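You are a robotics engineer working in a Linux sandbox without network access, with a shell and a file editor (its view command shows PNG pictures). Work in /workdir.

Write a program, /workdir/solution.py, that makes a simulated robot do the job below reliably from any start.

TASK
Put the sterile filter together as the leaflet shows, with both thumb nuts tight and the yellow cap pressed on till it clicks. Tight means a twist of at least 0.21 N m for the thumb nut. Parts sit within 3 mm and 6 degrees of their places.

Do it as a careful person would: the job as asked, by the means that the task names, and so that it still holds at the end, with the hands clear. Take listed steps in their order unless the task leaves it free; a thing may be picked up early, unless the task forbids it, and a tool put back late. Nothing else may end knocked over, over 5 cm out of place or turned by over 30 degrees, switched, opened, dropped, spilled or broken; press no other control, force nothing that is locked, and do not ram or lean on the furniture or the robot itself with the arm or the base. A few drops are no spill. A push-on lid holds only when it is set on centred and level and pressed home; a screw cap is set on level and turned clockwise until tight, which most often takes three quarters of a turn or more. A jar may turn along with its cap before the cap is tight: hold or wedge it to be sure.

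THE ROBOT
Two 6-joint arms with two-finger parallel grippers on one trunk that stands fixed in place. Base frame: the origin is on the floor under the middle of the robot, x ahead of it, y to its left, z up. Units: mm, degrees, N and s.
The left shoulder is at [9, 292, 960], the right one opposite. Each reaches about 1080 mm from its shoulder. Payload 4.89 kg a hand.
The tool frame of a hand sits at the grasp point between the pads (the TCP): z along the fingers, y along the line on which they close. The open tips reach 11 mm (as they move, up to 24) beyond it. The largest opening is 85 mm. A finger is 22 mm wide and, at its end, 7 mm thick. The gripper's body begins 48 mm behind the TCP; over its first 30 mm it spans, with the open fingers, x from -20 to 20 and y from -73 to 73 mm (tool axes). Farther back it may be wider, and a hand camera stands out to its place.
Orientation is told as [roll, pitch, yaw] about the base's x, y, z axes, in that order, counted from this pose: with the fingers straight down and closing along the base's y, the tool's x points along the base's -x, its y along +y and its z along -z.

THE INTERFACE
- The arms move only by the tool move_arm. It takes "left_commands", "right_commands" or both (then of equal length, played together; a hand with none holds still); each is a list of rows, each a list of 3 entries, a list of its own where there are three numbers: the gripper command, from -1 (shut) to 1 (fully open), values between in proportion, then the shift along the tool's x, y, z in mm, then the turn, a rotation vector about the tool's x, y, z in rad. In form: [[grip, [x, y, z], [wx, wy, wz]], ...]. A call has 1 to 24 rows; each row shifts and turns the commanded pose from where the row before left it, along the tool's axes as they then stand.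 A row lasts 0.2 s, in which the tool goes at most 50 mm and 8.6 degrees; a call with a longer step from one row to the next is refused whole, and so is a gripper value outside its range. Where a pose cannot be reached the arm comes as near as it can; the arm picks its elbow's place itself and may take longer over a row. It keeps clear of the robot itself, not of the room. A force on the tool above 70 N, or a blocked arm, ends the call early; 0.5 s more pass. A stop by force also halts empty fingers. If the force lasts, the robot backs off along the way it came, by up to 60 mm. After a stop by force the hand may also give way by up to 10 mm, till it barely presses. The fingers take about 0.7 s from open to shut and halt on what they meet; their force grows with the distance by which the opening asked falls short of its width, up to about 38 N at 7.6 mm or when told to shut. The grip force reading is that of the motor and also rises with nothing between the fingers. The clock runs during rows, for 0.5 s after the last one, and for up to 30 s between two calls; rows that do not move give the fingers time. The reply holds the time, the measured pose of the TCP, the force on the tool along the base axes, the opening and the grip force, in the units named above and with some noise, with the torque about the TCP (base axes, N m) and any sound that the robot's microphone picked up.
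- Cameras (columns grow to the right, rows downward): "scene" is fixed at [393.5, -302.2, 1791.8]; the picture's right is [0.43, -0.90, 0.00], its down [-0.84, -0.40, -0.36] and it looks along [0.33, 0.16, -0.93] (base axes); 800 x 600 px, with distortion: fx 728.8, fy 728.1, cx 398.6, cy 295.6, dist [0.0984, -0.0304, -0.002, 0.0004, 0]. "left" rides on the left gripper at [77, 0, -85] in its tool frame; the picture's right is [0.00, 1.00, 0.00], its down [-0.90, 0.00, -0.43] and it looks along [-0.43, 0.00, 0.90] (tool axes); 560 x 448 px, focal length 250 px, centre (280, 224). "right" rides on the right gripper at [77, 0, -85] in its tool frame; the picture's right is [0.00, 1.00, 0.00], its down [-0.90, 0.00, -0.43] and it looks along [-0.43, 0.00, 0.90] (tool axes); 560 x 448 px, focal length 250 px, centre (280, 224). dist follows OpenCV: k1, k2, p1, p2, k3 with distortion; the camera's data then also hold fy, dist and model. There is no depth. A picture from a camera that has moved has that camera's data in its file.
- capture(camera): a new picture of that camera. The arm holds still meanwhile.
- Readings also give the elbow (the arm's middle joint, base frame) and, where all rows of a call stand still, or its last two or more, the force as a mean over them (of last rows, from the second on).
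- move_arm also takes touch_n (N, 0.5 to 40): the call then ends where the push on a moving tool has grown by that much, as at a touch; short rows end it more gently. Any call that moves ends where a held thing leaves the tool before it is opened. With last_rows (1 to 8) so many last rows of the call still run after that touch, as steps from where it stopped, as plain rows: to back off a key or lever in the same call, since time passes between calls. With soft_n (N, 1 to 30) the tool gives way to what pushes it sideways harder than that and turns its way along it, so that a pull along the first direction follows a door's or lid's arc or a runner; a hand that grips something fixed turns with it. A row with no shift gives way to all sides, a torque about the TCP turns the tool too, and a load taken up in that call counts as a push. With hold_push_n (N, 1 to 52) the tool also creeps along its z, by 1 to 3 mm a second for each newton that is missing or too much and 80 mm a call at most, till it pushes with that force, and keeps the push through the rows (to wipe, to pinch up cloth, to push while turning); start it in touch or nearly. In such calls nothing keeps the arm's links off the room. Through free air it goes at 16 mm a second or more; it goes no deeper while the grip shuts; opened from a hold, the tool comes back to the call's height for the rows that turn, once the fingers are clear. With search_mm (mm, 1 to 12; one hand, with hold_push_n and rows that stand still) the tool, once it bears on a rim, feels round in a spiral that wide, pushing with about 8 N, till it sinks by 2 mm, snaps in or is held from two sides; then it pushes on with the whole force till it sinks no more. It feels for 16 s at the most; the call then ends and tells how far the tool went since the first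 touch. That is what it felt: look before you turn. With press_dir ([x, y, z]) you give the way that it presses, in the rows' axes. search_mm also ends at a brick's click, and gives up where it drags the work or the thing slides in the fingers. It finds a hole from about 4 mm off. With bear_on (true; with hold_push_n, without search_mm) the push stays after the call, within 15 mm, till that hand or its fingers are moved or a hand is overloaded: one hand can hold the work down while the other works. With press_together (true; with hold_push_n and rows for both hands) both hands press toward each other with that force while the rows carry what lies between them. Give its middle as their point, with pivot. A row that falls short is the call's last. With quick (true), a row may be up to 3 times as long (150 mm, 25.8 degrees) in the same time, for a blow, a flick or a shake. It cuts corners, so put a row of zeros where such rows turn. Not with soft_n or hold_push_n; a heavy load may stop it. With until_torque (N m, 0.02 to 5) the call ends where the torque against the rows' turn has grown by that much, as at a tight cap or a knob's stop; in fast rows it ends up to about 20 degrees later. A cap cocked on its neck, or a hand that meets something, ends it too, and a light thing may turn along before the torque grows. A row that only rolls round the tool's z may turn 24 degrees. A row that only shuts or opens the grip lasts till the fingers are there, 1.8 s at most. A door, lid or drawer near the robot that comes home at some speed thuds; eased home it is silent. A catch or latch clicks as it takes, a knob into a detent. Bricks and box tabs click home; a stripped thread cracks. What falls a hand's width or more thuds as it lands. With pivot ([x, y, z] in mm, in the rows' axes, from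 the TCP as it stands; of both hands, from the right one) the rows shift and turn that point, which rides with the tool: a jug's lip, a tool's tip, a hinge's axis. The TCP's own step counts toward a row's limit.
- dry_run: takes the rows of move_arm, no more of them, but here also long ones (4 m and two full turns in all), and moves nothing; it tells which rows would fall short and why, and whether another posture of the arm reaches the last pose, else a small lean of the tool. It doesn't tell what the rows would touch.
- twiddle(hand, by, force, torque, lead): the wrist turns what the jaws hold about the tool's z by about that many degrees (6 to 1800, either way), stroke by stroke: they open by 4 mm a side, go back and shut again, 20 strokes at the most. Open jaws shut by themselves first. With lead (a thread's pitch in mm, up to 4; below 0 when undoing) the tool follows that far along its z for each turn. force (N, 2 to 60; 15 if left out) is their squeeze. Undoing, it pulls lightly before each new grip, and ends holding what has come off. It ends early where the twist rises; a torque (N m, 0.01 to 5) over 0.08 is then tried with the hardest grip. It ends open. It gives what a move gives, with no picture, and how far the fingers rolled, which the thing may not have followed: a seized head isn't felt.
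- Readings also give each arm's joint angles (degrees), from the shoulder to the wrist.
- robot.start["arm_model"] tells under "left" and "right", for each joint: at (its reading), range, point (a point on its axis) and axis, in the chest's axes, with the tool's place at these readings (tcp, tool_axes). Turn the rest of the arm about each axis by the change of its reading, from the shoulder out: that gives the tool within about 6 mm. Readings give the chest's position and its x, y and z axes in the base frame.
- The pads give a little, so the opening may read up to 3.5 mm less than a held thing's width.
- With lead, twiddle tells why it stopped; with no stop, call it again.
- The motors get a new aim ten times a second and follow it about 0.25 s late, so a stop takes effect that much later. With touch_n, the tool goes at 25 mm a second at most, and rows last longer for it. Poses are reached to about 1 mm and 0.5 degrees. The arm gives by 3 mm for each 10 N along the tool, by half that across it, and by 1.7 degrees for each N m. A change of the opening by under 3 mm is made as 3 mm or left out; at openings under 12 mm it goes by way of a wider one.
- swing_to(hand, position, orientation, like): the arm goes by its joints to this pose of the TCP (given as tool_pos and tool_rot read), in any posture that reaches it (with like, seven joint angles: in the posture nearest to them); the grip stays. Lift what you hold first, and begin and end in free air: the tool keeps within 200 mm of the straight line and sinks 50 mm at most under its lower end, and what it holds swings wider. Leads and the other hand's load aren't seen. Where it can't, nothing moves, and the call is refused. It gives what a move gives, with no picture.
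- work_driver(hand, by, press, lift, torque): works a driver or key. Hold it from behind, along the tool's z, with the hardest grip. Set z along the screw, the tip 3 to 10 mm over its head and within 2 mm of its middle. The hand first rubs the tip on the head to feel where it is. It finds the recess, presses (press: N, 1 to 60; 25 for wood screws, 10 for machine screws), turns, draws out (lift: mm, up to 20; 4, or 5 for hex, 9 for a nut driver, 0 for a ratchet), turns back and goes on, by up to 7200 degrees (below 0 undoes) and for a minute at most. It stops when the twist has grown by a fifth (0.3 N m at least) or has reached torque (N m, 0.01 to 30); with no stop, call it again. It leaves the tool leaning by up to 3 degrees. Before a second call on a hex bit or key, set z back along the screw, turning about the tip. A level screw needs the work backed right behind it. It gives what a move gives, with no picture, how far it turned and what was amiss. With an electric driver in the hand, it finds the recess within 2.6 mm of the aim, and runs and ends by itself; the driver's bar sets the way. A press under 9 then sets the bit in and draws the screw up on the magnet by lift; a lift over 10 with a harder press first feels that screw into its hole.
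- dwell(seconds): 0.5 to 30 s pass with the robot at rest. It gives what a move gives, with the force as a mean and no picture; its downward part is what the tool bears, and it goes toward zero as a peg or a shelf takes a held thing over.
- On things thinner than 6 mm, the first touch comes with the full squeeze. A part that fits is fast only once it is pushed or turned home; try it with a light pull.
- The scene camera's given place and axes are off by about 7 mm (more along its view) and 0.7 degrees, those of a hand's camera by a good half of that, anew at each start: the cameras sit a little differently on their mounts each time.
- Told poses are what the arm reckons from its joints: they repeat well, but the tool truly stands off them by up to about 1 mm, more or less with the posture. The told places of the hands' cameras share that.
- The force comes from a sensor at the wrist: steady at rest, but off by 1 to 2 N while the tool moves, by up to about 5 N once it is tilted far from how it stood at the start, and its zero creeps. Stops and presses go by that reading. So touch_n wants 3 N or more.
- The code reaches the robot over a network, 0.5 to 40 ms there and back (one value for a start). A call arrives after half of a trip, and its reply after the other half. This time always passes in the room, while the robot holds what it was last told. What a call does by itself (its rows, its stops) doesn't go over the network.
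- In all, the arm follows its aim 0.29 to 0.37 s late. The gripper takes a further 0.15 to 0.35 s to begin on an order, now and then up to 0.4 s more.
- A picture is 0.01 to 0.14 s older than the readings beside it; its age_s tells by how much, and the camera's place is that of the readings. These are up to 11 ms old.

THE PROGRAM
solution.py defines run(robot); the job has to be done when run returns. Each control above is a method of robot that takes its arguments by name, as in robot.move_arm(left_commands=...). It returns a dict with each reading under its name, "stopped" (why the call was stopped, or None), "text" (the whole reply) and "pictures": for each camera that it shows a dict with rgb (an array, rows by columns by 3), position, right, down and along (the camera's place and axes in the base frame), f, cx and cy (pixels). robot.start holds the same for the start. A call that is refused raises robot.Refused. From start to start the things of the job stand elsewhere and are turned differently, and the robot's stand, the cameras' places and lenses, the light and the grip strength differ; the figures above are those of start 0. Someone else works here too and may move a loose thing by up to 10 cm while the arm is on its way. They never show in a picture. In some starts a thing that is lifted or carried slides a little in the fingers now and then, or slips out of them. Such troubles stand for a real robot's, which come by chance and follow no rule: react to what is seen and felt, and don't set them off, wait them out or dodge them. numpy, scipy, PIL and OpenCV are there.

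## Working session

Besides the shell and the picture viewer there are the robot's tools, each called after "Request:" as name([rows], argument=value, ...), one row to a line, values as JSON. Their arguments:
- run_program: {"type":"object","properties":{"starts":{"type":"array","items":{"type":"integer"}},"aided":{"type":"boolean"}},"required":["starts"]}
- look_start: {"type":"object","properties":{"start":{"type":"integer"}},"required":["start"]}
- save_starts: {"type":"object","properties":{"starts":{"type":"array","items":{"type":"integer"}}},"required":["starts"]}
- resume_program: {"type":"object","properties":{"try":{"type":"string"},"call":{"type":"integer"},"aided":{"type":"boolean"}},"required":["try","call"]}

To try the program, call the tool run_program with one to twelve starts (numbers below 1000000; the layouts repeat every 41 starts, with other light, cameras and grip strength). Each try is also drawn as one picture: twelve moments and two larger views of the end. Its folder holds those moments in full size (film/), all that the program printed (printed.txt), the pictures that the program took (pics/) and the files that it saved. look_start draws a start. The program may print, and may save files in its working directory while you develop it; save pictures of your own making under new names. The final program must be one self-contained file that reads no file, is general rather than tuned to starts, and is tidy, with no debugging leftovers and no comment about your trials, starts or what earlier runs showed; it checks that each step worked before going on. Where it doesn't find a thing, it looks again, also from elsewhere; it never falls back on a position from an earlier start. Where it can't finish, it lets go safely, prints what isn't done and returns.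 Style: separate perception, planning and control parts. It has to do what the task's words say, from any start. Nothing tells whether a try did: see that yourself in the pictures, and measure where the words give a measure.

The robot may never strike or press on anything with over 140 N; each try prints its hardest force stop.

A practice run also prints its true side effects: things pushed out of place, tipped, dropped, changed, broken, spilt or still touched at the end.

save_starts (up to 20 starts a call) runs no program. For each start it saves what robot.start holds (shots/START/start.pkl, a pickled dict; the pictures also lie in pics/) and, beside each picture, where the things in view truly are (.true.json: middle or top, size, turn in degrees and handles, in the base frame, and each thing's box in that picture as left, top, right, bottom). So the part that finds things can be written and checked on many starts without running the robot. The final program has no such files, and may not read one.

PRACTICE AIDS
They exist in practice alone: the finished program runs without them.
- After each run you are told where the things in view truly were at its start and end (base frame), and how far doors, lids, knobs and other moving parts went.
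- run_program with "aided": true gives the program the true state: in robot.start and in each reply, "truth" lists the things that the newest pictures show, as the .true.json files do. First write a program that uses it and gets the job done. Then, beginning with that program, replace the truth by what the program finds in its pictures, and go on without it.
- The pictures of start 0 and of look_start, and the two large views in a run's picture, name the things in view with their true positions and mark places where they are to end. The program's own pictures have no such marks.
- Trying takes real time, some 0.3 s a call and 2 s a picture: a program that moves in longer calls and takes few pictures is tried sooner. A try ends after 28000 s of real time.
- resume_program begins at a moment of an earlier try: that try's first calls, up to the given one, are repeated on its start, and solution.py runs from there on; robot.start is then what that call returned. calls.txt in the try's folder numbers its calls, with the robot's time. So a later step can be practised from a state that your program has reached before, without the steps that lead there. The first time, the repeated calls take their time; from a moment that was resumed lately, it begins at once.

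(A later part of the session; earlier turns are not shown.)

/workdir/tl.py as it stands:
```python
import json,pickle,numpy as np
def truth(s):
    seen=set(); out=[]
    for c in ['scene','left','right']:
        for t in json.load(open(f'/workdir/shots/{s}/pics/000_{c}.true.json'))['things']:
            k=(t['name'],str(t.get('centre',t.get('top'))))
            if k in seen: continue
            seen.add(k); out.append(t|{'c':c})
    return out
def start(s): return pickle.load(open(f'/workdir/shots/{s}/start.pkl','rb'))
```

```bash
cd /workdir; python3 -c "
from tl import *
from collections import defaultdict
D=defaultdict(list)
for s in range(30):
    st=start(s); T=truth(s)
    g=lambda n:([t for t in T if t['name']==n]+[{'centre':[0,0,0],'yaw':None}])[0]
    b=g('filter base'); l=g('filter leaflet'); h=g('head plate')
    print(s,np.round(st['left_tool_pos']),np.round(st['right_tool_pos']),np.round(st['pictures']['scene']['position']),'base',b['centre'],b['yaw'],'leaf',l['centre'],l['yaw'],'pl',h['centre'][:2],h['yaw'], st['chest position'])
    for t in T: D[t['name']].append(t)
for k,v in D.items():
    if 'size' in v[0]:
        c=np.array([t['centre'] for t in v]); print(k,len(v),c.min(0),c.max(0),set(tuple(t['size']) for t in v),set(t['tilt'] for t in v))
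    else: print(k,len(v),v[0])
"
```

```text
0 [ 613.   57. 1004.] [ 431. -463. 1030.] [ 394. -302. 1792.] base [750.0, -195.0, 813.0] -95.0 leaf [939.0, -160.0, 873.0] -90.0 pl [614.0, -141.0] -89.0 [0.1, 0.1, 960.0]
1 [647.  -2. 992.] [ 406. -387. 1047.] [ 530. -417. 1758.] base [881.0, -307.0, 813.0] -65.0 leaf [0, 0, 0] None pl [784.0, -114.0] 88.0 [0.0, 0.0, 960.0]
2 [ 560.    6. 1052.] [ 440. -417. 1047.] [ 326. -324. 2052.] base [872.0, -210.0, 813.0] -90.0 leaf [0, 0, 0] None pl [759.0, -474.0] 60.0 [-0.1, -0.0, 960.2]
3 [ 557.   64. 1071.] [ 493. -387. 1054.] [ 470. -168. 1812.] base [793.0, -58.0, 813.0] 93.0 leaf [0, 0, 0] None pl [684.0, -235.0] 103.0 [0.0, -0.2, 959.9]
4 [ 4.740e+02 -1.000e+00  1.099e+03] [ 497. -591. 1028.] [ 496. -240. 1759.] base [863.0, -289.0, 813.0] -95.0 leaf [0, 0, 0] None pl [747.0, -301.0] -92.0 [-0.2, 0.0, 960.0]
5 [ 557.   58. 1056.] [ 448. -336. 1004.] [ 450. -356. 1727.] base [857.0, -196.0, 813.0] 88.0 leaf [0, 0, 0] None pl [730.0, -135.0] -116.0 [-0.1, -0.0, 959.9]
6 [ 560.   20. 1087.] [ 468. -405. 1020.] [ 494. -387. 1744.] base [808.0, -258.0, 813.0] -88.0 leaf [0, 0, 0] None pl [667.0, -515.0] 164.0 [0.2, 0.0, 960.0]
7 [ 559.   49. 1042.] [ 544. -440. 1047.] [ 535.  494. 1332.] base [855.0, -181.0, 813.0] -89.0 leaf [0, 0, 0] None pl [744.0, -52.0] -84.0 [0.1, 0.0, 960.0]
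8 [ 559.   32. 1060.] [ 426. -365. 1073.] [ 543. -273. 1760.] base [843.0, -165.0, 813.0] -93.0 leaf [0, 0, 0] None pl [714.0, -95.0] -108.0 [0.1, 0.1, 959.9]
9 [ 557.   59. 1036.] [ 504. -479. 1094.] [ 537. -268. 1776.] base [895.0, -311.0, 813.0] 91.0 leaf [0, 0, 0] None pl [773.0, -296.0] 91.0 [-0.1, 0.1, 960.0]
10 [ 560.   21. 1041.] [ 457. -325.  993.] [ 516.  349. 1537.] base [858.0, -171.0, 813.0] -92.0 leaf [0, 0, 0] None pl [745.0, -162.0] -85.0 [-0.1, -0.1, 959.9]
11 [ 556.   70. 1058.] [ 380. -412. 1088.] [ 322.  -24. 1731.] base [767.0, -183.0, 813.0] -84.0 leaf [0, 0, 0] None pl [638.0, -196.0] -81.0 [0.1, 0.0, 960.0]
12 [ 556.   74. 1061.] [ 439. -350. 1038.] [ 521. -272. 1805.] base [898.0, -160.0, 813.0] -91.0 leaf [0, 0, 0] None pl [787.0, -138.0] -90.0 [0.1, 0.1, 959.9]
13 [ 556.   73. 1044.] [ 548. -483.  990.] [ 459. -128. 1743.] base [778.0, -207.0, 813.0] -93.0 leaf [0, 0, 0] None pl [670.0, -217.0] -92.0 [-0.1, 0.1, 960.1]
14 [ 561.  -20. 1022.] [ 547. -488. 1045.] [ 534.  499. 1392.] base [872.0, -210.0, 813.0] -90.0 leaf [0, 0, 0] None pl [752.0, -234.0] 71.0 [-0.2, 0.0, 960.0]
15 [ 645.   46. 1012.] [ 593. -482.  999.] [ 168.  309. 1091.] base [872.0, -260.0, 813.0] -90.0 leaf [0, 0, 0] None pl [743.0, -303.0] -121.0 [-0.2, 0.1, 960.1]
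16 [ 560.  -14. 1034.] [ 408. -384. 1054.] [ 413. -292. 1762.] base [813.0, -211.0, 813.0] -80.0 leaf [0, 0, 0] None pl [683.0, -256.0] -75.0 [-0.1, -0.3, 960.0]
17 [ 592.  148. 1076.] [ 444. -342.  993.] [ 484. -103. 1785.] base [874.0, -151.0, 813.0] -89.0 leaf [0, 0, 0] None pl [745.0, -145.0] -114.0 [0.3, -0.3, 960.0]
18 [ 473.  -32. 1100.] [ 483. -437. 1093.] [ 188.  722. 1362.] base [819.0, -179.0, 813.0] -91.0 leaf [0, 0, 0] None pl [697.0, -276.0] -93.0 [0.1, -0.0, 960.0]
19 [ 561.   -9. 1076.] [ 540. -474. 1072.] [ 332. -211. 1676.] base [766.0, -181.0, 813.0] -82.0 leaf [0, 0, 0] None pl [627.0, -260.0] 76.0 [-0.0, -0.1, 960.1]
20 [ 560.   35. 1052.] [ 514. -410. 1050.] [ 150.  809. 1398.] base [810.0, -161.0, 813.0] -88.0 leaf [0, 0, 0] None pl [669.0, -194.0] -101.0 [0.1, -0.2, 960.0]
21 [ 632.   23. 1014.] [ 389. -404. 1039.] [ 385. -401. 1773.] base [866.0, -211.0, 813.0] -94.0 leaf [0, 0, 0] None pl [752.0, -191.0] -93.0 [-0.2, 0.3, 959.8]
22 [ 642.   76. 1015.] [ 604. -481. 1072.] [ 586. -513. 1754.] base [891.0, -159.0, 813.0] -174.0 leaf [0, 0, 0] None pl [757.0, -218.0] -91.0 [-0.0, 0.1, 960.0]
23 [ 560.   -6. 1037.] [ 479. -476.  998.] [ 269.  491. 1176.] base [750.0, -293.0, 813.0] -83.0 leaf [0, 0, 0] None pl [626.0, -247.0] -103.0 [-0.3, -0.2, 960.0]
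24 [ 583.  109. 1028.] [ 426. -365. 1089.] [ 528. -274. 1803.] base [859.0, -153.0, 813.0] -95.0 leaf [0, 0, 0] None pl [735.0, -134.0] -97.0 [0.1, -0.0, 960.1]
25 [ 555.   75. 1047.] [ 405. -388. 1007.] [ 568. -183. 1764.] base [904.0, -113.0, 813.0] -93.0 leaf [0, 0, 0] None pl [790.0, -160.0] -87.0 [0.1, -0.1, 960.0]
26 [ 549.  108. 1020.] [ 640. -470. 1068.] [ 507.  -13. 1717.] base [858.0, -197.0, 813.0] -98.0 leaf [0, 0, 0] None pl [747.0, -210.0] 88.0 [-0.0, -0.0, 959.9]
27 [ 556.   70. 1097.] [ 438. -351. 1023.] [ 431. -309. 1762.] base [763.0, -196.0, 813.0] -100.0 leaf [0, 0, 0] None pl [615.0, -166.0] -90.0 [0.0, -0.1, 960.1]
28 [ 558.   48. 1080.] [ 529. -412. 1071.] [ 547.  -58. 1734.] base [867.0, -122.0, 813.0] -83.0 leaf [0, 0, 0] None pl [738.0, -232.0] -80.0 [-0.2, -0.2, 960.1]
29 [ 555.   78. 1017.] [ 439. -349. 1043.] [ 444. -328. 1709.] base [754.0, -182.0, 813.0] -102.0 leaf [0, 0, 0] None pl [619.0, -161.0] 109.0 [-0.1, -0.2, 960.1]
filter base 30 [ 750. -311.  813.] [904. -58. 813.] {(160.0, 103.0, 147.0)} {0}
porous support disc 30 [ 635. -321.  747.] [1032.  170.  747.] {(46.0, 46.0, 14.0)} {0}
membrane ring 30 [ 607. -174.  747.] [951. 182. 747.] {(56.0, 56.0, 14.0)} {0}
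filter barrel 30 [ 674. -134.  767.] [1000.  167.  767.] {(56.0, 56.0, 55.0)} {0}
stepped seal 30 [ 678. -544.  747.] [972. -34. 747.] {(54.0, 54.0, 14.0)} {0}
head plate 30 [ 614. -515.  754.] [790. -52. 754.] {(148.0, 56.0, 28.0)} {0}
thumb nut 60 [ 603. -579.  748.] [1007.  -31.  748.] {(30.0, 30.0, 16.0)} {0}
inlet cap 30 [ 657. -556.  749.] [ 973. -222.  749.] {(20.0, 20.0, 18.0)} {0}
track shoe 40 [444. 251. 768.] [596. 429. 768.] {(38.0, 58.0, 56.0)} {0}
filter leaflet 1 [ 939. -160.  873.] [ 939. -160.  873.] {(420.0, 193.0, 265.0)} {0}
door 10 {'name': 'door', 'centre': [150.0, -622.0, 999.0], 'handles': [[-122.0, -542.0, 978.0]], 'moves': 'turns', 'axis': [0.0, 0.0, -1.0], 'pivot': [542.0, -598.0, 1000.0], 'now': 0.0, 'shut_open': [0.0, 100.0], 'box': [468, 591, 490, 601], 'c': 'scene'}
retaining cap 14 [340. 245. 747.] [490. 345. 747.] {(22.0, 22.0, 14.0)} {0}
star nut 10 [388. 315. 748.] [510. 415. 748.] {(32.0, 28.0, 17.0)} {0}
```

Request:
look_start(start=22)

```text
time: 0.0
left_tool_pos: [642.0, 76.2, 1015.2]
left_tool_rot: [0.0, 0.0, 0.0]
left_force: [0.0, 0.0, 0.0]
left_torque: [0.0, 0.0, 0.0]
left_width: 85.2
left_grasp_force: 0.1
left_joint angles: [19.1, 25.1, 0.0, 77.7, 102.9, 90.0, 19.2]
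left_elbow: [228.1, 354.1, 1345.1]
right_tool_pos: [603.9, -480.6, 1071.8]
right_tool_rot: [0.0, 0.0, 0.0]
right_force: [0.0, 0.0, 0.0]
right_torque: [0.0, 0.0, 0.0]
right_width: 85.2
right_grasp_force: 0.1
right_joint angles: [-20.6, 6.1, 0.0, 94.0, 100.1, 90.0, -20.5]
right_elbow: [104.9, -429.0, 1383.0]
chest position: [-0.0, 0.1, 960.0]
chest axes: [[1.0, 0.0004, 0.0], [-0.0004, 1.0, 0.0], [0.0, 0.0, 1.0]]
pictures: runs/003_start22/pics/000_scene.png, runs/003_start22/pics/000_right.png, runs/003_start22/pics/000_left.png
```

View /workdir/tmp/m2.png

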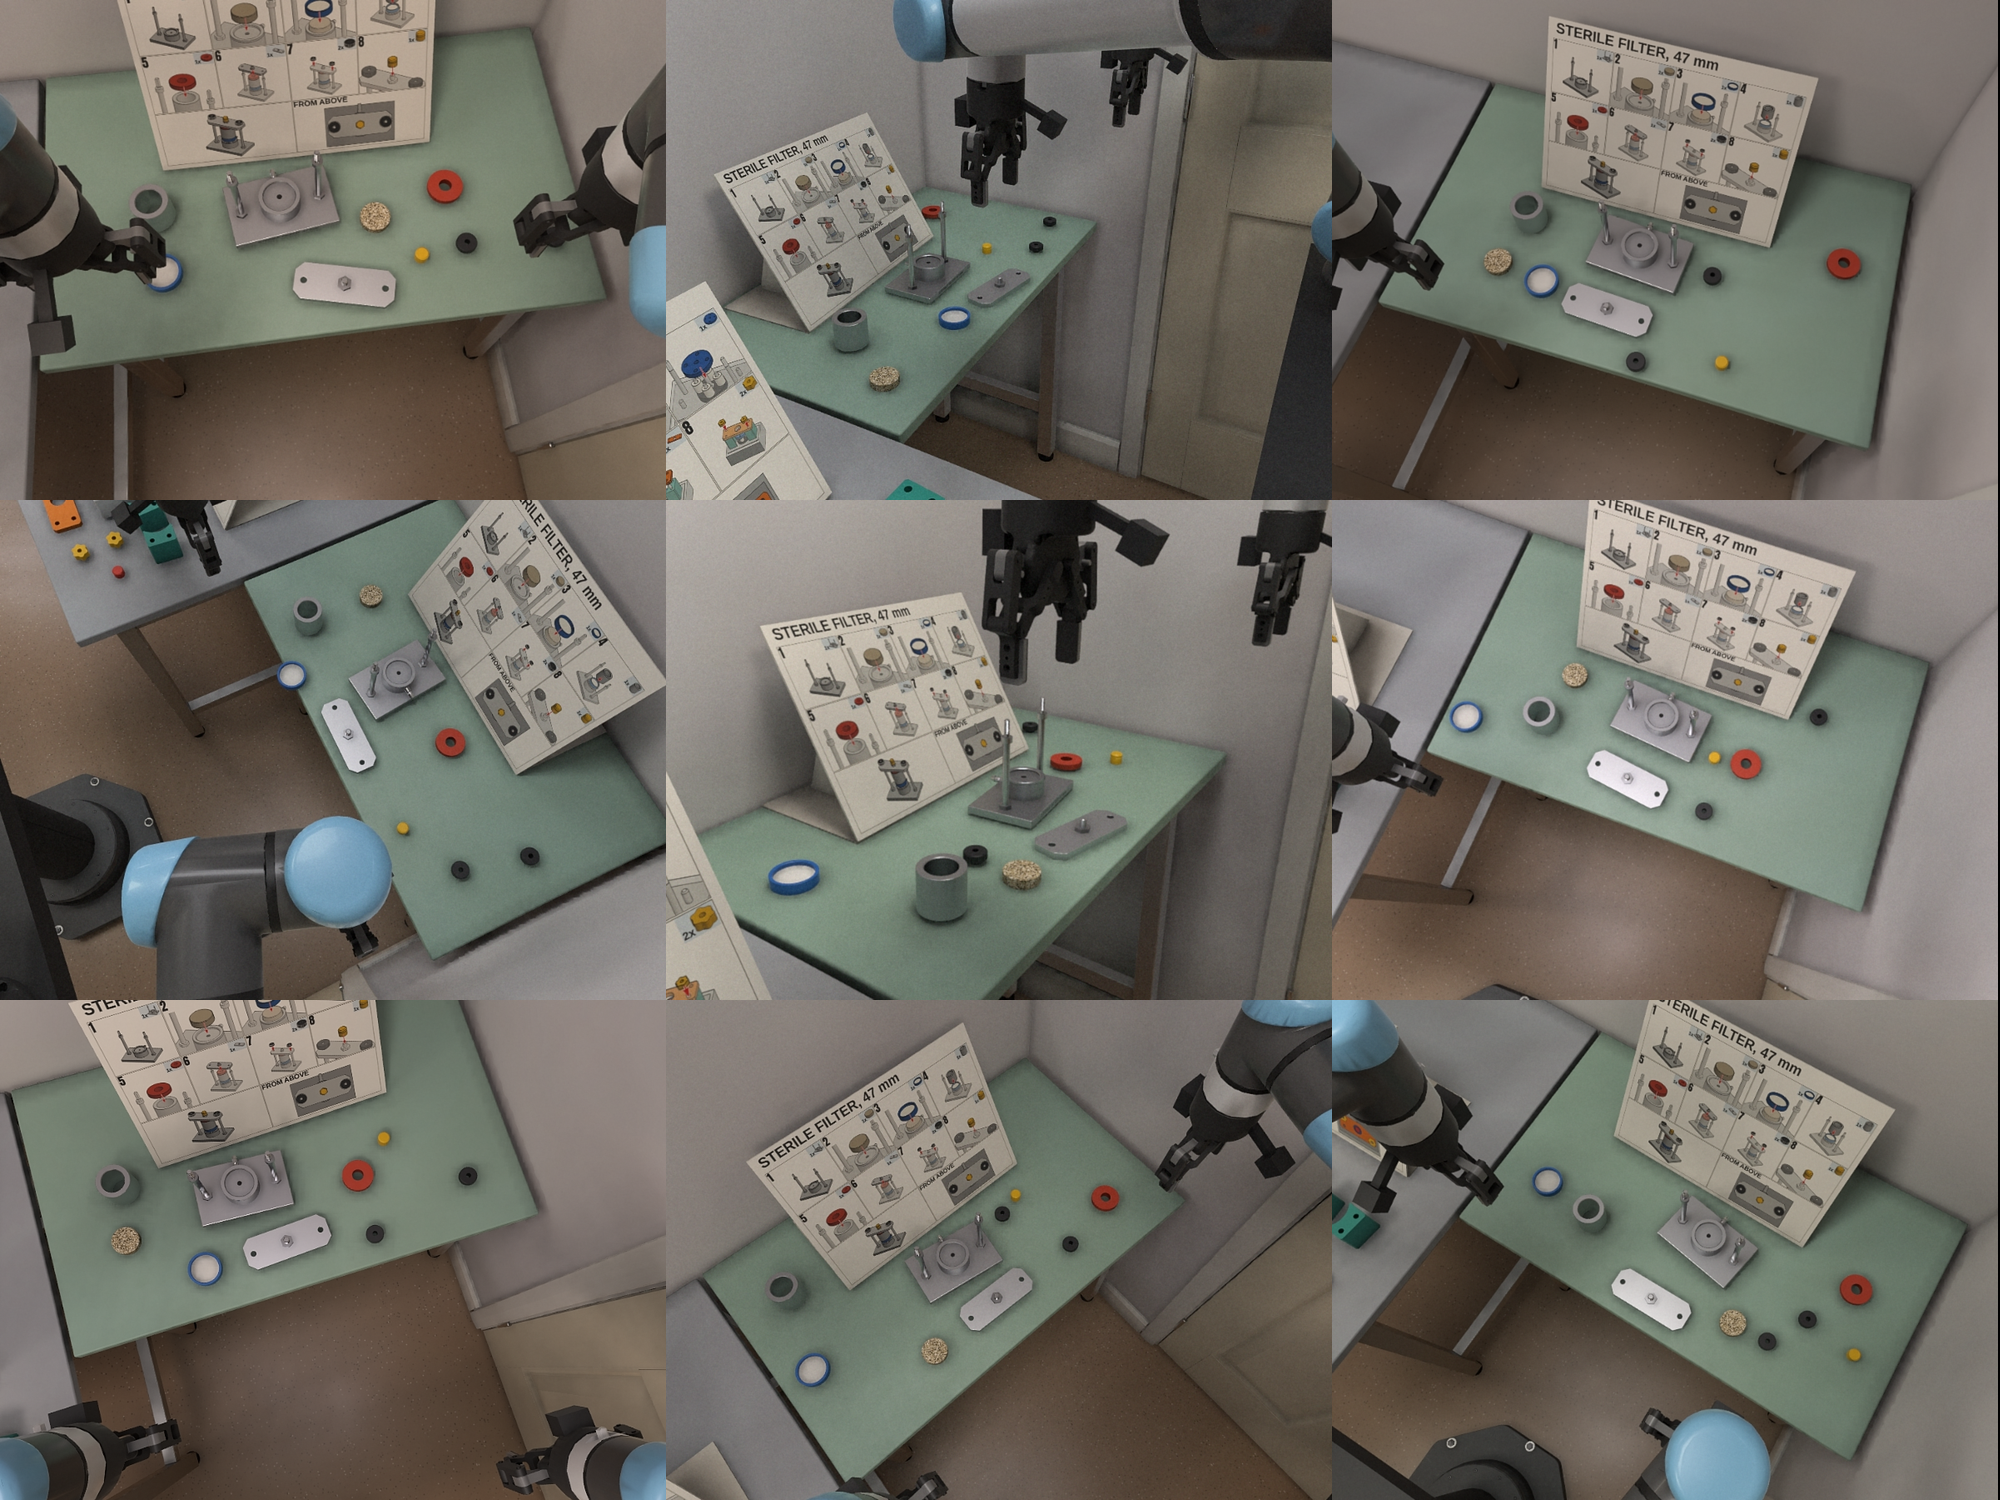

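```bash
cd /workdir; cat > common.py <<'E'
import numpy as np, pickle, time
from scipy.spatial.transform import Rotation as Rot
R0=np.diag([-1.,1.,-1.])
def rmat(rpy): return Rot.from_euler('xyz',rpy,degrees=True).as_matrix()@R0
def down(yaw): return rmat([0,0,yaw])
class Arm:
    def __init__(s,robot,side,sh):
        s.r=robot; s.side=side; s.sh=sh; s.grip=1.0
    @property
    def pos(s): return np.array(s.sh['last'][s.side+'_tool_pos'],float)
    @property
    def R(s): return rmat(s.sh['last'][s.side+'_tool_rot'])
    def get(s,k): return s.sh['last'][s.side+'_'+k]
    def send(s,rows,**kw):
        r=s.r.move_arm(**{s.side+'_commands':rows},**kw); s.sh['last']=r; return r
    def rows(s,p,R,step=45,astep=8):
        p0,Ra=s.pos,s.R
        rv=Rot.from_matrix(Ra.T@R).as_rotvec()
        n=int(max(1,np.ceil(np.linalg.norm(p-p0)/step),np.ceil(np.degrees(np.linalg.norm(rv))/astep)))
        out=[]
        for i in range(n):
            Ri=Ra@Rot.from_rotvec(rv*i/n).as_matrix()
            out.append([s.grip,(Ri.T@(p-p0)/n).tolist(),(rv/n).tolist()])
        return out
    def go(s,p,R=None,step=45,**kw):
        p=np.array(p,float); R=s.R if R is None else R
        rows=s.rows(p,R,step)
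        for i in range(0,len(rows),24):
            r=s.send(rows[i:i+24],**kw)
            if r['stopped']: break
        s.show('go %s'%np.round(p,1))
        return r
    def show(s,t):
        r=s.sh['last']
        print(t,'t',r['time'],'pos',s.get('tool_pos'),'rot',s.get('tool_rot'),'F',s.get('force'),'T',s.get('torque'),'w',s.get('width'),s.get('grasp_force'),'stop',r['stopped'], [l for l in r['text'].split('\n') if not l.startswith(('left_','right_','time','chest','pictures'))])
    def open(s,w):
        s.grip=float(np.clip(w/85*2-1,-1,1))
        r=s.send([[s.grip,[0,0,0],[0,0,0]]]); s.show('grip %s'%w); return r
E
cat > e1.py <<'E'
def run(robot):
    sh={'last':robot.start}
    L=Arm(robot,'left',sh); Rr=Arm(robot,'right',sh)
    print(robot.start['truth'])
    T={}
    for t in robot.start['truth']: T.setdefault(t['name'],[]).append(t)
    log=[]
    def cap(a,tag):
        t0=time.time(); r=robot.capture(camera=a); p=dict(r['pictures'][a]); print('cap',tag,time.time()-t0)
        log.append((tag,p,{k:v for k,v in r.items() if k!='pictures'}))
    t0=time.time()
    r=L.go([600,200,1000],down(0)); print(time.time()-t0, r.keys(), r['pictures'].keys() if 'pictures' in r else None); print(r['text'])
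    b=np.array(T['filter base'][0]['centre'])
    Rr.go([b[0],b[1],1030],down(0)); cap('right','base_hi')
    Rr.go([b[0]+20,b[1],915],down(0)); cap('right','base_mid')
    Rr.go([b[0]+60,b[1],915],down(0)); cap('right','base_top')
    Rr.go([b[0]-70,b[1],915],down(0))
    Rr.go([b[0]-70,b[1],850],rmat([0,-35,0])); cap('right','base_side'); cap('scene','s')
    Rr.go([b[0]-70,b[1],950],down(0))
    for y in (-60,-160,-260):
        Rr.go([860,y,950],rmat([0,-25,0])); cap('right','leaf')
    for n in ['head plate','thumb nut','inlet cap','stepped seal']:
        c=np.array(T[n][0]['centre'])
        Rr.go([min(c[0],900),c[1],950],down(0))
        Rr.go([c[0],c[1],800],down(0)); cap('right',n)
        Rr.go([c[0]-30,c[1],800],rmat([0,-35,0])); cap('right',n+' side')
        Rr.go([min(c[0],900),c[1],950],down(0))
    Rr.go([500,-400,1000],down(0))
    for n in ['porous support disc','membrane ring','filter barrel']:
        c=np.array(T[n][0]['centre']); z=T[n][0]['foot_top_z'][1]+40
        L.go([c[0],c[1],950],down(0))
        L.go([c[0],c[1],z],down(0)); cap('left',n)
        L.go([c[0]-50,c[1],z],rmat([0,-35,0])); cap('left',n+' side')
        L.go([c[0],c[1],950],down(0))
    pickle.dump(log,open('log.pkl','wb'))
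E
cat common.py e1.py > solution.py
```

```text
(no output)
```

Request:
run_program(starts=[0], aided=true)

```text
start 0: the program ran to its end; ended at 62 s after 61 calls; force stops 0; side effects: none; picture: runs/004_start0/film.png
truly, at the start (base frame, mm): filter base middle [750.0, -195.0, 813.0], turned -95.0 degrees; porous support disc middle [777.0, 37.0, 747.0], turned -62.0 degrees; membrane ring middle [631.0, 67.0, 747.0], turned -129.0 degrees; filter barrel middle [761.0, 167.0, 767.0], turned 11.0 degrees; stepped seal middle [944.0, -441.0, 747.0], turned -161.0 degrees; head plate middle [614.0, -141.0, 754.0], turned -89.0 degrees; thumb nut middle [696.0, -427.0, 748.0], turned 40.0 degrees; thumb nut middle [716.0, -349.0, 748.0], turned 166.0 degrees; inlet cap middle [796.0, -432.0, 749.0], turned 143.0 degrees; track shoe middle [445.0, 351.0, 768.0], turned -95.0 degrees; filter leaflet middle [939.0, -160.0, 873.0], turned -90.0 degrees
truly, at the end (base frame, mm): filter base middle [750.0, -195.0, 813.0], turned -95.0 degrees; porous support disc middle [777.0, 37.0, 747.0], turned -62.0 degrees; membrane ring middle [631.0, 67.0, 747.0], turned -129.0 degrees; filter barrel middle [761.0, 167.0, 767.0], turned 11.0 degrees; stepped seal middle [944.0, -441.0, 747.0], turned -161.0 degrees; head plate middle [614.0, -141.0, 754.0], turned -89.0 degrees; thumb nut middle [696.0, -427.0, 748.0], turned 40.0 degrees; thumb nut middle [716.0, -349.0, 748.0], turned 166.0 degrees; inlet cap middle [796.0, -432.0, 749.0], turned 143.0 degrees; filter leaflet middle [939.0, -160.0, 873.0], turned -90.0 degrees; track shoe middle [445.0, 351.0, 768.0], turned -95.0 degrees; pump leaflet middle [668.0, 560.0, 873.0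], turned -90.0 degrees; track shoe middle [444.0, 429.0, 768.0], turned -86.0 degrees
 far: 5']
cap porous support disc 0.5135838985443115
go [727.  37. 794.] t 48.0 pos [726.8, 37.5, 793.8] rot [-0.2, -35.3, 0.1] F [-0.6, 1.1, 1.7] T [-0.12, 0.11, -0.06] w 85.1 0.1 stop None ["left joints allow a turn about the tool's z of: [190.0, -150.0]", 'stops so far: 5']
cap porous support disc side 0.5546026229858398
go [777.  37. 950.] t 49.6 pos [777.6, 36.0, 950.6] rot [0.2, -0.2, -0.1] F [-0.1, 0.3, -0.2] T [-0.04, -0.01, 0.0] w 85.1 0.0 stop None ["left joints allow a turn about the tool's z of: [190.0, -150.0]", 'stops so far: 5']
go [631.  67. 950.] t 51.2 pos [630.5, 67.4, 950.1] rot [-0.1, 0.3, 0.0] F [0.0, 0.3, 0.4] T [-0.04, 0.0, 0.01] w 85.1 0.0 stop None ["left joints allow a turn about the tool's z of: [190.0, -150.0]", 'stops so far: 5']
go [631.  67. 794.] t 52.7 pos [631.3, 67.2, 793.6] rot [-0.1, 0.0, -0.1] F [0.1, 0.2, 0.5] T [-0.04, 0.0, 0.01] w 85.1 0.1 stop None ["left joints allow a turn about the tool's z of: [190.0, -150.0]", 'stops so far: 5']
cap membrane ring 0.49027204513549805
go [581.  67. 794.] t 54.3 pos [581.7, 67.3, 795.1] rot [0.2, -34.8, -0.3] F [-1.1, 1.1, 1.2] T [-0.13, -0.01, -0.04] w 85.1 0.0 stop None ["left joints allow a turn about the tool's z of: [190.0, -150.0]", 'stops so far: 5']
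cap membrane ring side 0.5162923336029053
go [631.  67. 950.] t 56.0 pos [629.6, 66.8, 950.2] rot [-0.1, -0.3, 0.2] F [-0.1, 0.5, 0.0] T [-0.06, -0.02, -0.01] w 85.1 0.0 stop None ["left joints allow a turn about the tool's z of: [190.0, -150.0]", 'stops so far: 5']
go [761. 167. 950.] t 57.4 pos [761.5, 167.1, 949.4] rot [-0.2, 0.1, 0.2] F [0.0, -0.1, 0.5] T [-0.01, -0.02, 0.0] w 85.1 0.0 stop None ["left joints allow a turn about the tool's z of: [180.0, -160.0]", 'stops so far: 5']
go [761. 167. 835.] t 58.7 pos [760.8, 167.2, 834.4] rot [0.2, 0.0, -0.3] F [-0.2, 0.2, 0.5] T [-0.04, -0.03, 0.01] w 85.1 0.1 stop None ["left joints allow a turn about the tool's z of: [180.0, -160.0]", 'stops so far: 5']
cap filter barrel 0.5005900859832764
go [711. 167. 835.] t 60.4 pos [710.7, 167.0, 835.4] rot [-0.1, -34.9, 0.1] F [-0.6, 1.3, 1.4] T [-0.16, 0.09, -0.06] w 85.1 0.0 stop None ["left joints allow a turn about the tool's z of: [180.0, -160.0]", 'stops so far: 5']
cap filter barrel side 0.48735809326171875
go [761. 167. 950.] t 62.2 pos [761.1, 167.0, 949.9] rot [0.2, 0.0, 0.1] F [-0.2, 0.2, -0.1] T [-0.04, -0.03, -0.01] w 85.1 0.1 stop None ["left joints allow a turn about the tool's z of: [180.0, -160.0]", 'stops so far: 5']
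```

```bash
cd /workdir; ls runs/004_start0 runs/004_start0/pics; cut -c1-420 runs/004_start0/printed.txt | head -90; head runs/004_start0/calls.txt | cut -c1-300
```

```text
runs/004_start0:
calls.txt
film
film.png
log.pkl
pics
printed.txt
solution.py

runs/004_start0/pics:
000_left.json
000_left.png
000_right.json
000_right.png
000_scene.json
000_scene.png
003_right.json
003_right.png
006_right.json
006_right.png
008_right.json
008_right.png
011_right.json
011_right.png
012_scene.json
012_scene.png
015_right.json
015_right.png
017_right.json
017_right.png
020_right.json
020_right.png
023_right.json
023_right.png
026_right.json
026_right.png
031_right.json
031_right.png
033_right.json
033_right.png
038_right.json
038_right.png
040_right.json
040_right.png
045_right.json
045_right.png
047_right.json
047_right.png
053_left.json
053_left.png
055_left.json
055_left.png
060_left.json
060_left.png
062_left.json
062_left.png
067_left.json
067_left.png
069_left.json
069_left.png
[{'name': 'filter base', 'centre': [750.0, -195.0, 813.0], 'size': [160.0, 103.0, 147.0], 'yaw': -95.0, 'tilt': 0, 'foot_top_z': [740.0, 887.0]}, {'name': 'porous support disc', 'centre': [777.0, 37.0, 747.0], 'size': [46.0, 46.0, 14.0], 'yaw': -62.0, 'tilt': 0, 'foot_top_z': [740.0, 754.0]}, {'name': 'membrane ring', 'centre': [631.0, 67.0, 747.0], 'size': [56.0, 56.0, 14.0], 'yaw': -129.0, 'tilt': 0, 'foot_top_z': 
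go [ 600.  200. 1000.] t 1.5 pos [600.4, 200.0, 999.7] rot [-0.2, 0.0, 0.1] F [0.3, 0.0, 0.6] T [-0.01, 0.04, -0.01] w 85.1 0.1 stop None ["left joints allow a turn about the tool's z of: [180.0, -160.0]"]
1.0416843891143799 dict_keys(['stopped', 'text', 'time', 'left_tool_pos', 'left_tool_rot', 'left_force', 'left_torque', 'left_width', 'left_grasp_force', 'left_joint angles', 'left_elbow', 'right_tool_pos', 'right_tool_rot', 'right_force', 'right_torque', 'right_width', 'right_grasp_force', 'right_joint angles', 'right_elbow', "left joints allow a turn about the tool's z of", 'chest position', 'chest axes', 'truth', 
time: 1.5
left_tool_pos: [600.4, 200.0, 999.7]
left_tool_rot: [-0.2, 0.0, 0.1]
left_force: [0.3, 0.0, 0.6]
left_torque: [-0.01, 0.04, -0.01]
left_width: 85.1
left_grasp_force: 0.1
left_joint angles: [8.8, 13.4, 0.0, 96.3, 109.7, 89.8, 8.8]
left_elbow: [156.1, 397.8, 1373.8]
right_tool_pos: [431.1, -463.5, 1030.3]
right_tool_rot: [0.0, 0.0, 0.0]
right_force: [0.5, 0.1, -0.1]
right_torque: [-0.01, 0.06, -0.01]
right_width: 85.1
right_grasp_force: 0.0
right_joint angles: [-27.7, -18.1, 0.0, 121.7, 103.5, 90.0, -27.8]
right_elbow: [-54.1, -351.9, 1364.0]
left joints allow a turn about the tool's z of: [180.0, -160.0]
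chest position: [0.1, 0.1, 960.0]
chest axes: [[1.0, 0.0001, 0.0], [-0.0001, 1.0, 0.0], [0.0, 0.0, 1.0]]
go [ 750. -195. 1030.] t 5.0 pos [750.1, -195.5, 1030.2] rot [0.0, 0.0, 0.0] F [0.4, -0.1, -0.6] T [0.01, 0.05, 0.0] w 85.1 0.1 stop None ["right joints allow a turn about the tool's z of: [160.0, -180.0]"]
cap base_hi 0.5706379413604736
go [ 770. -195.  915.] t 7.1 pos [769.9, -194.3, 915.1] rot [0.0, 0.0, 0.0] F [1.0, -0.2, 0.0] T [0.03, 0.13, 0.0] w 85.1 0.0 stop None ["right joints allow a turn about the tool's z of: [160.0, -180.0]"]
cap base_mid 0.8710324764251709
go [ 810. -195.  915.] t 8.1 pos [809.8, -194.7, 914.0] rot [0.0, 0.1, 0.0] F [1.1, 0.4, -0.7] T [-0.05, 0.14, 0.01] w 85.1 0.2 stop None ["right joints allow a turn about the tool's z of: [160.0, -180.0]"]
cap base_top 0.4591183662414551
go [ 680. -195.  915.] t 9.3 pos [679.9, -195.1, 916.3] rot [0.0, -0.2, 0.0] F [1.0, -0.6, -0.3] T [0.08, 0.15, 0.0] w 85.1 0.1 stop None ["right joints allow a turn about the tool's z of: [160.0, -180.0]"]
go [ 680. -195.  850.] t 11.0 pos [680.0, -195.0, 849.7] rot [-0.3, -34.8, 0.3] F [0.1, -1.3, -0.4] T [0.07, 0.01, 0.09] w 85.1 0.0 stop None ["right joints allow a turn about the tool's z of: [160.0, -180.0]"]
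cap base_side 0.585853099822998
cap s 0.9811990261077881
go [ 680. -195.  950.] t 12.6 pos [680.0, -195.4, 949.6] rot [0.1, -0.1, 0.1] F [1.1, -0.3, -1.0] T [0.04, 0.16, 0.0] w 85.1 0.1 stop None ["right joints allow a turn about the tool's z of: [160.0, -180.0]"]
go [860. -60. 950.] t 14.5 pos [860.6, -60.6, 950.5] rot [0.0, -24.5, -0.4] F [0.1, -0.5, -0.4] T [0.02, 0.02, 0.03] w 85.1 0.2 stop None ["right joints allow a turn about the tool's z of: [160.0, -190.0]"]
cap leaf 0.525078296661377
go [ 860. -160.  950.] t 15.7 pos [860.0, -160.0, 950.1] rot [0.5, -25.5, 0.0] F [0.6, -0.4, -0.2] T [-0.01, 0.09, 0.01] w 85.1 0.1 stop None ["right joints allow a turn about the tool's z of: [160.0, -180.0]"]
cap leaf 0.4897730350494385
go [ 860. -260.  950.] t 17.1 pos [860.1, -260.4, 950.4] rot [-0.4, -24.9, 0.1] F [0.1, -0.9, -0.6] T [0.06, 0.0, 0.04] w 85.1 0.0 stop None ["right joints allow a turn about the tool's z of: [170.0, -170.0]"]
cap leaf 0.8632383346557617
go [ 614. -141.  950.] t 19.2 pos [613.3, -140.9, 949.5] rot [0.1, -0.1, -0.1] F [1.5, 0.4, -0.8] T [-0.04, 0.22, -0.01] w 85.1 0.0 stop None ["right joints allow a turn about the tool's z of: [160.0, -190.0]"]
go [ 614. -141.  800.] t 20.6 pos [614.3, -140.7, 800.0] rot [0.1, 0.2, 0.0] F [0.8, -0.6, 0.9] T [0.09, 0.11, 0.0] w 85.1 0.2 stop None ["right joints allow a turn about the tool's z of: [160.0, -190.0]"]
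cap head plate 0.512078046798706
go [ 584. -141.  800.] t 22.3 pos [584.0, -142.0, 800.4] rot [0.0, -35.2, 0.0] F [-0.1, -1.6, -0.3] T [0.11, -0.01, 0.11] w 85.1 0.0 stop None ["right joints allow a turn about the tool's z of: [160.0, -190.0]"]
cap head plate side 0.9953417778015137
go [ 614. -141.  950.] t 23.9 pos [613.4, -140.3, 949.6] rot [-0.1, -0.2, 0.2] F [0.1, -0.3, -0.3] T [0.04, 0.01, -0.01] w 85.1 0.1 stop None ["right joints allow a turn about the tool's z of: [160.0, -190.0]"]
go [ 696. -427.  950.] t 26.0 pos [696.2, -427.0, 949.3] rot [0.2, 0.4, -0.2] F [0.9, 0.8, -0.6] T [-0.12, 0.12, 0.01] w 85.1 0.0 stop None ["right joints allow a turn about the tool's z of: [180.0, -160.0]"]
go [ 696. -427.  800.] t 27.4 pos [696.2, -427.6, 800.9] rot [-0.2, 0.0, 0.3] F [1.0, -0.2, -0.2] T [0.03, 0.15, 0.0] w 85.1 0.0 stop None ["right joints allow a turn about the tool's z of: [180.0, -160.0]"]
cap thumb nut 0.8787744045257568
go [ 666. -427.  800.] t 28.8 pos [681.7, -426.2, 800.6] rot [0.0, -17.6, 0.2] F [0.0, -1.6, -0.4] T [0.19, 0.01, 0.05] w 85.1 0.0 stop stopped in row 5 (right hand): the arm was blocked; the commanded pose is now the measured one ["right joints allow a turn about the tool's z of: [190.0, -160.0]", 'the right forearm leant on something, up to 27 N', 'stops so far: 1', 'stopped in row 5 (right hand): the arm was block
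cap thumb nut side 0.5067172050476074
go [ 696. -427.  950.] t 30.2 pos [696.0, -427.3, 949.5] rot [-0.4, 0.1, 0.2] F [0.4, -0.1, -0.9] T [0.01, 0.06, -0.01] w 85.1 0.0 stop None ["right joints allow a turn about the tool's z of: [180.0, -160.0]", 'the right forearm leant on something, up to 20 N', 'stops so far: 1']
go [ 796. -432.  950.] t 31.4 pos [796.4, -432.7, 949.7] rot [0.3, 0.3, -0.3] F [0.2, 0.0, -0.3] T [-0.02, 0.03, -0.01] w 85.1 0.0 stop None ["right joints allow a turn about the tool's z of: [180.0, -160.0]", 'stops so far: 1']
go [ 796. -432.  800.] t 32.9 pos [796.1, -431.9, 799.7] rot [0.1, -0.2, 0.2] F [1.1, -0.7, 0.2] T [0.1, 0.15, 0.02] w 85.1 0.2 stop None ["right joints allow a turn about the tool's z of: [180.0, -160.0]", 'stops so far: 1']
cap inlet cap 0.7897324562072754
go [ 766. -432.  800.] t 34.7 pos [765.9, -432.2, 800.4] rot [-0.3, -34.9, 0.2] F [0.6, -0.6, -0.7] T [-0.01, 0.03, 0.03] w 85.1 0.1 stop None ["right joints allow a turn about the tool's z of: [180.0, -160.0]", 'stops so far: 1']
cap inlet cap side 0.5837960243225098
go [ 796. -432.  950.] t 36.5 pos [796.5, -432.1, 950.3] rot [0.1, 0.0, 0.1] F [0.8, -0.8, -1.2] T [0.12, 0.1, 0.0] w 85.1 0.1 stop None ["right joints allow a turn about the tool's z of: [180.0, -160.0]", 'stops so far: 1']
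go [ 900. -441.  950.] t 37.6 pos [829.5, -434.6, 950.1] rot [0.1, 0.1, 0.1] F [0.5, -0.4, 0.1] T [0.06, 0.06, 0.0] w 85.1 0.0 stop stopped in row 3 (right hand): the arm was blocked; the commanded pose is now the measured one ["right joints allow a turn about the tool's z of: [180.0, -160.0]", 'the right forearm leant on something, up to 40 N', 'stops so far: 2', 'stopped in row 3 (right hand): the arm was blocked; 
go [ 944. -441.  800.] t 38.6 pos [856.5, -433.9, 916.0] rot [0.0, 0.1, 0.1] F [0.9, -0.6, -1.2] T [0.04, 0.12, 0.01] w 85.1 0.0 stop stopped in row 3 (right hand): the arm was blocked; the commanded pose is now the measured one ["right joints allow a turn about the tool's z of: [180.0, -160.0]", 'the right forearm leant on something, up to 33 N', 'stops so far: 3', 'stopped in row 3 (right hand): the arm was blocked
cap stepped seal 0.832287073135376
go [ 914. -441.  800.] t 39.6 pos [863.7, -435.0, 901.0] rot [-0.2, -3.6, 0.1] F [0.4, -0.2, -0.4] T [0.01, 0.04, 0.0] w 85.1 0.1 stop stopped in row 3 (right hand): the arm was blocked; the commanded pose is now the measured one ["right joints allow a turn about the tool's z of: [180.0, -160.0]", 'the right forearm leant on something, up to 25 N', 'stops so far: 4', 'stopped in row 3 (right hand): the arm was blocke
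cap stepped seal side 0.47045397758483887
go [ 900. -441.  950.] t 40.5 pos [866.2, -434.2, 905.1] rot [-0.1, -3.6, 0.2] F [0.8, -0.6, -0.7] T [0.08, 0.09, 0.0] w 85.1 0.0 stop stopped in row 2 (right hand): the arm was blocked (forearm on something outside); the commanded pose is now the measured one ["right joints allow a turn about the tool's z of: [180.0, -160.0]", 'the right forearm leant on something, up to 19 N', 'stops so far: 5', 'stopped in row 2 (
go [ 500. -400. 1000.] t 42.9 pos [500.3, -400.9, 999.4] rot [0.1, -0.3, 0.0] F [1.2, -0.5, -0.5] T [0.09, 0.17, 0.0] w 85.1 0.0 stop None ["right joints allow a turn about the tool's z of: [190.0, -160.0]", 'the right forearm leant on something, up to 9 N', 'stops so far: 5']
go [777.  37. 950.] t 44.9 pos [776.5, 36.5, 950.1] rot [0.0, 0.1, 0.0] F [0.2, 0.5, 0.4] T [-0.09, 0.0, 0.02] w 85.1 0.1 stop None ["left joints allow a turn about the tool's z of: [190.0, -150.0]", 'stops so far: 5']
go [777.  37. 794.] t 46.3 pos [777.3, 37.3, 794.4] rot [0.0, 0.1, 0.1] F [0.0, 0.3, 0.4] T [-0.05, -0.01, 0.01] w 85.1 0.1 stop None ["left joints allow a turn about the tool's z of: [190.0, -150.0]", 'stops so far: 5']
cap porous support disc 0.5135838985443115
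go [727.  37. 794.] t 48.0 pos [726.8, 37.5, 793.8] rot [-0.2, -35.3, 0.1] F [-0.6, 1.1, 1.7] T [-0.12, 0.11, -0.06] w 85.1 0.1 stop None ["left joints allow a turn about the tool's z of: [190.0, -150.0]", 'stops so far: 5']
cap porous support disc side 0.5546026229858398
go [777.  37. 950.] t 49.6 pos [777.6, 36.0, 950.6] rot [0.2, -0.2, -0.1] F [-0.1, 0.3, -0.2] T [-0.04, -0.01, 0.0] w 85.1 0.0 stop None ["left joints allow a turn about the tool's z of: [190.0, -150.0]", 'stops so far: 5']
go [631.  67. 950.] t 51.2 pos [630.5, 67.4, 950.1] rot [-0.1, 0.3, 0.0] F [0.0, 0.3, 0.4] T [-0.04, 0.0, 0.01] w 85.1 0.0 stop None ["left joints allow a turn about the tool's z of: [190.0, -150.0]", 'stops so far: 5']
go [631.  67. 794.] t 52.7 pos [631.3, 67.2, 793.6] rot [-0.1, 0.0, -0.1] F [0.1, 0.2, 0.5] T [-0.04, 0.0, 0.01] w 85.1 0.1 stop None ["left joints allow a turn about the tool's z of: [190.0, -150.0]", 'stops so far: 5']
cap membrane ring 0.49027204513549805
go [581.  67. 794.] t 54.3 pos [581.7, 67.3, 795.1] rot [0.2, -34.8, -0.3] F [-1.1, 1.1, 1.2] T [-0.13, -0.01, -0.04] w 85.1 0.0 stop None ["left joints allow a turn about the tool's z of: [190.0, -150.0]", 'stops so far: 5']
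cap membrane ring side 0.5162923336029053
go [631.  67. 950.] t 56.0 pos [629.6, 66.8, 950.2] rot [-0.1, -0.3, 0.2] F [-0.1, 0.5, 0.0] T [-0.06, -0.02, -0.01] w 85.1 0.0 stop None ["left joints allow a turn about the tool's z of: [190.0, -150.0]", 'stops so far: 5']
go [761. 167. 950.] t 57.4 pos [761.5, 167.1, 949.4] rot [-0.2, 0.1, 0.2] F [0.0, -0.1, 0.5] T [-0.01, -0.02, 0.0] w 85.1 0.0 stop None ["left joints allow a turn about the tool's z of: [180.0, -160.0]", 'stops so far: 5']
go [761. 167. 835.] t 58.7 pos [760.8, 167.2, 834.4] rot [0.2, 0.0, -0.3] F [-0.2, 0.2, 0.5] T [-0.04, -0.03, 0.01] w 85.1 0.1 stop None ["left joints allow a turn about the tool's z of: [180.0, -160.0]", 'stops so far: 5']
cap filter barrel 0.5005900859832764
go [711. 167. 835.] t 60.4 pos [710.7, 167.0, 835.4] rot [-0.1, -34.9, 0.1] F [-0.6, 1.3, 1.4] T [-0.16, 0.09, -0.06] w 85.1 0.0 stop None ["left joints allow a turn about the tool's z of: [180.0, -160.0]", 'stops so far: 5']
cap filter barrel side 0.48735809326171875
go [761. 167. 950.] t 62.2 pos [761.1, 167.0, 949.9] rot [0.2, 0.0, 0.1] F [-0.2, 0.2, -0.1] T [-0.04, -0.03, -0.01] w 85.1 0.1 stop None ["left joints allow a turn about the tool's z of: [180.0, -160.0]", 'stops so far: 5']
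1 1.5 s move_arm
2 5.0 s move_arm
3 5.0 s capture
4 7.1 s move_arm
5 7.1 s capture
6 8.1 s move_arm
7 8.1 s capture
8 9.3 s move_arm
9 11.0 s move_arm
10 11.0 s capture
```

View /workdir/runs/004_start0/film.png

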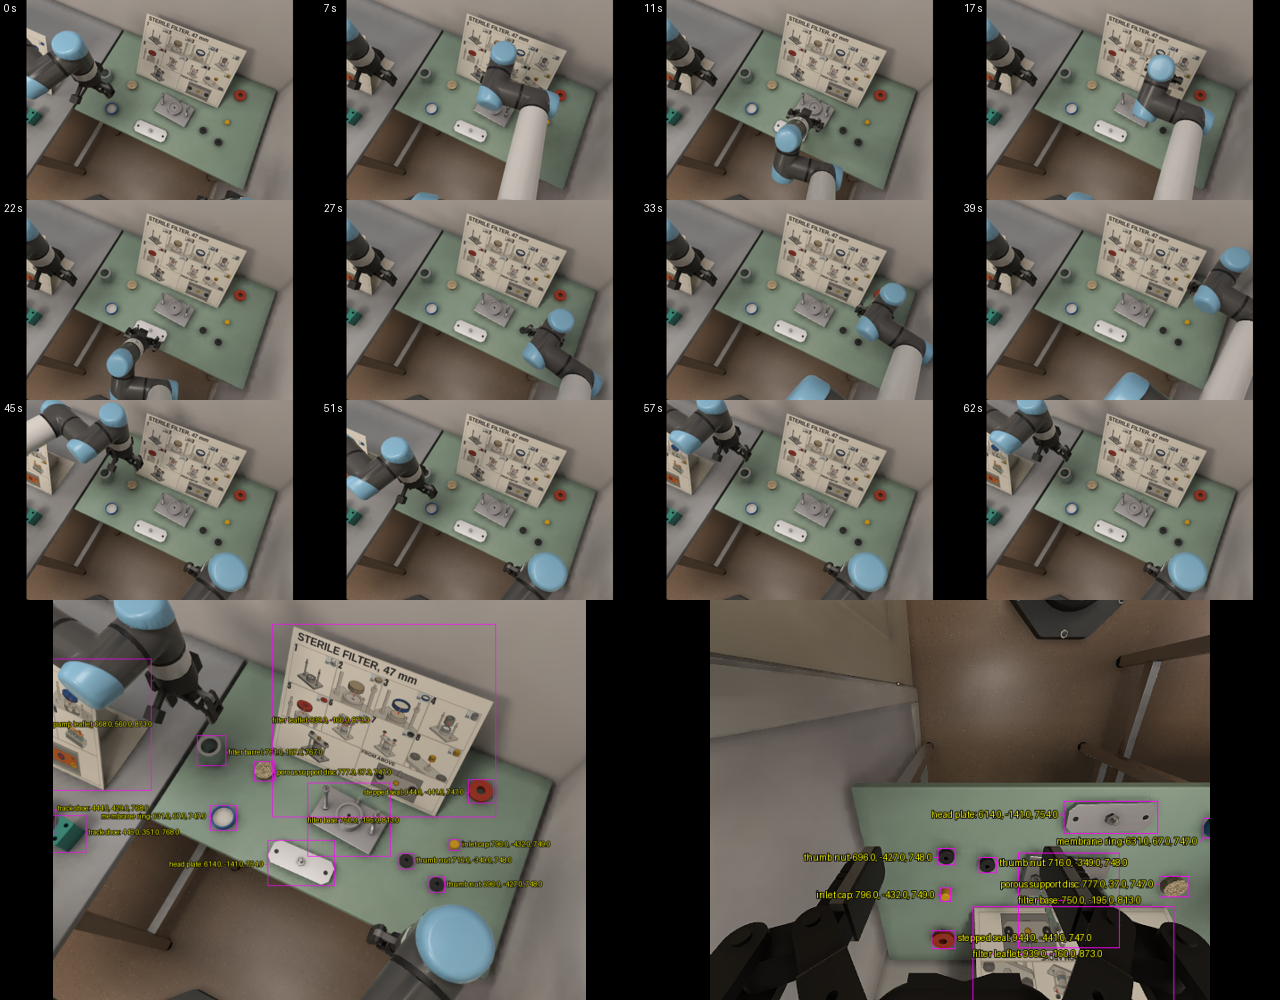

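```bash
cd /workdir; cat > mont.py <<'E'
import sys,pickle,numpy as np,cv2
from PIL import Image
def montage(ims,cols,scale,out,labels=None):
    h=max(i.shape[0] for i in ims); w=max(i.shape[1] for i in ims)
    h=int(h*scale); w=int(w*scale); rows=(len(ims)+cols-1)//cols
    W=np.zeros((rows*h,cols*w,3),np.uint8)
    for k,i in enumerate(ims):
        j=cv2.resize(np.ascontiguousarray(i),(int(i.shape[1]*scale),int(i.shape[0]*scale)),interpolation=cv2.INTER_CUBIC if scale>=1 else cv2.INTER_AREA)
        if labels: cv2.putText(j,str(labels[k]),(4,16),0,0.55,(255,0,255),1,cv2.LINE_AA)
        W[k//cols*h:k//cols*h+j.shape[0],k%cols*w:k%cols*w+j.shape[1]]=j
    Image.fromarray(W).save(out)
E
python3 -c "
from mont import *
L=pickle.load(open('runs/004_start0/log.pkl','rb'))
print([l[0] for l in L])
montage([L[i][1]['rgb'] for i in (1,2,3,6)],2,1.7,'tmp/a.png')
montage([L[i][1]['rgb'][70:300,110:450] for i in (8,9,10,11,12,13,16,17,18,19,20,21)],4,1.45,'tmp/b.png')
"
```

```text
['base_hi', 'base_mid', 'base_top', 'base_side', 's', 'leaf', 'leaf', 'leaf', 'head plate', 'head plate side', 'thumb nut', 'thumb nut side', 'inlet cap', 'inlet cap side', 'stepped seal', 'stepped seal side', 'porous support disc', 'porous support disc side', 'membrane ring', 'membrane ring side', 'filter barrel', 'filter barrel side']
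```

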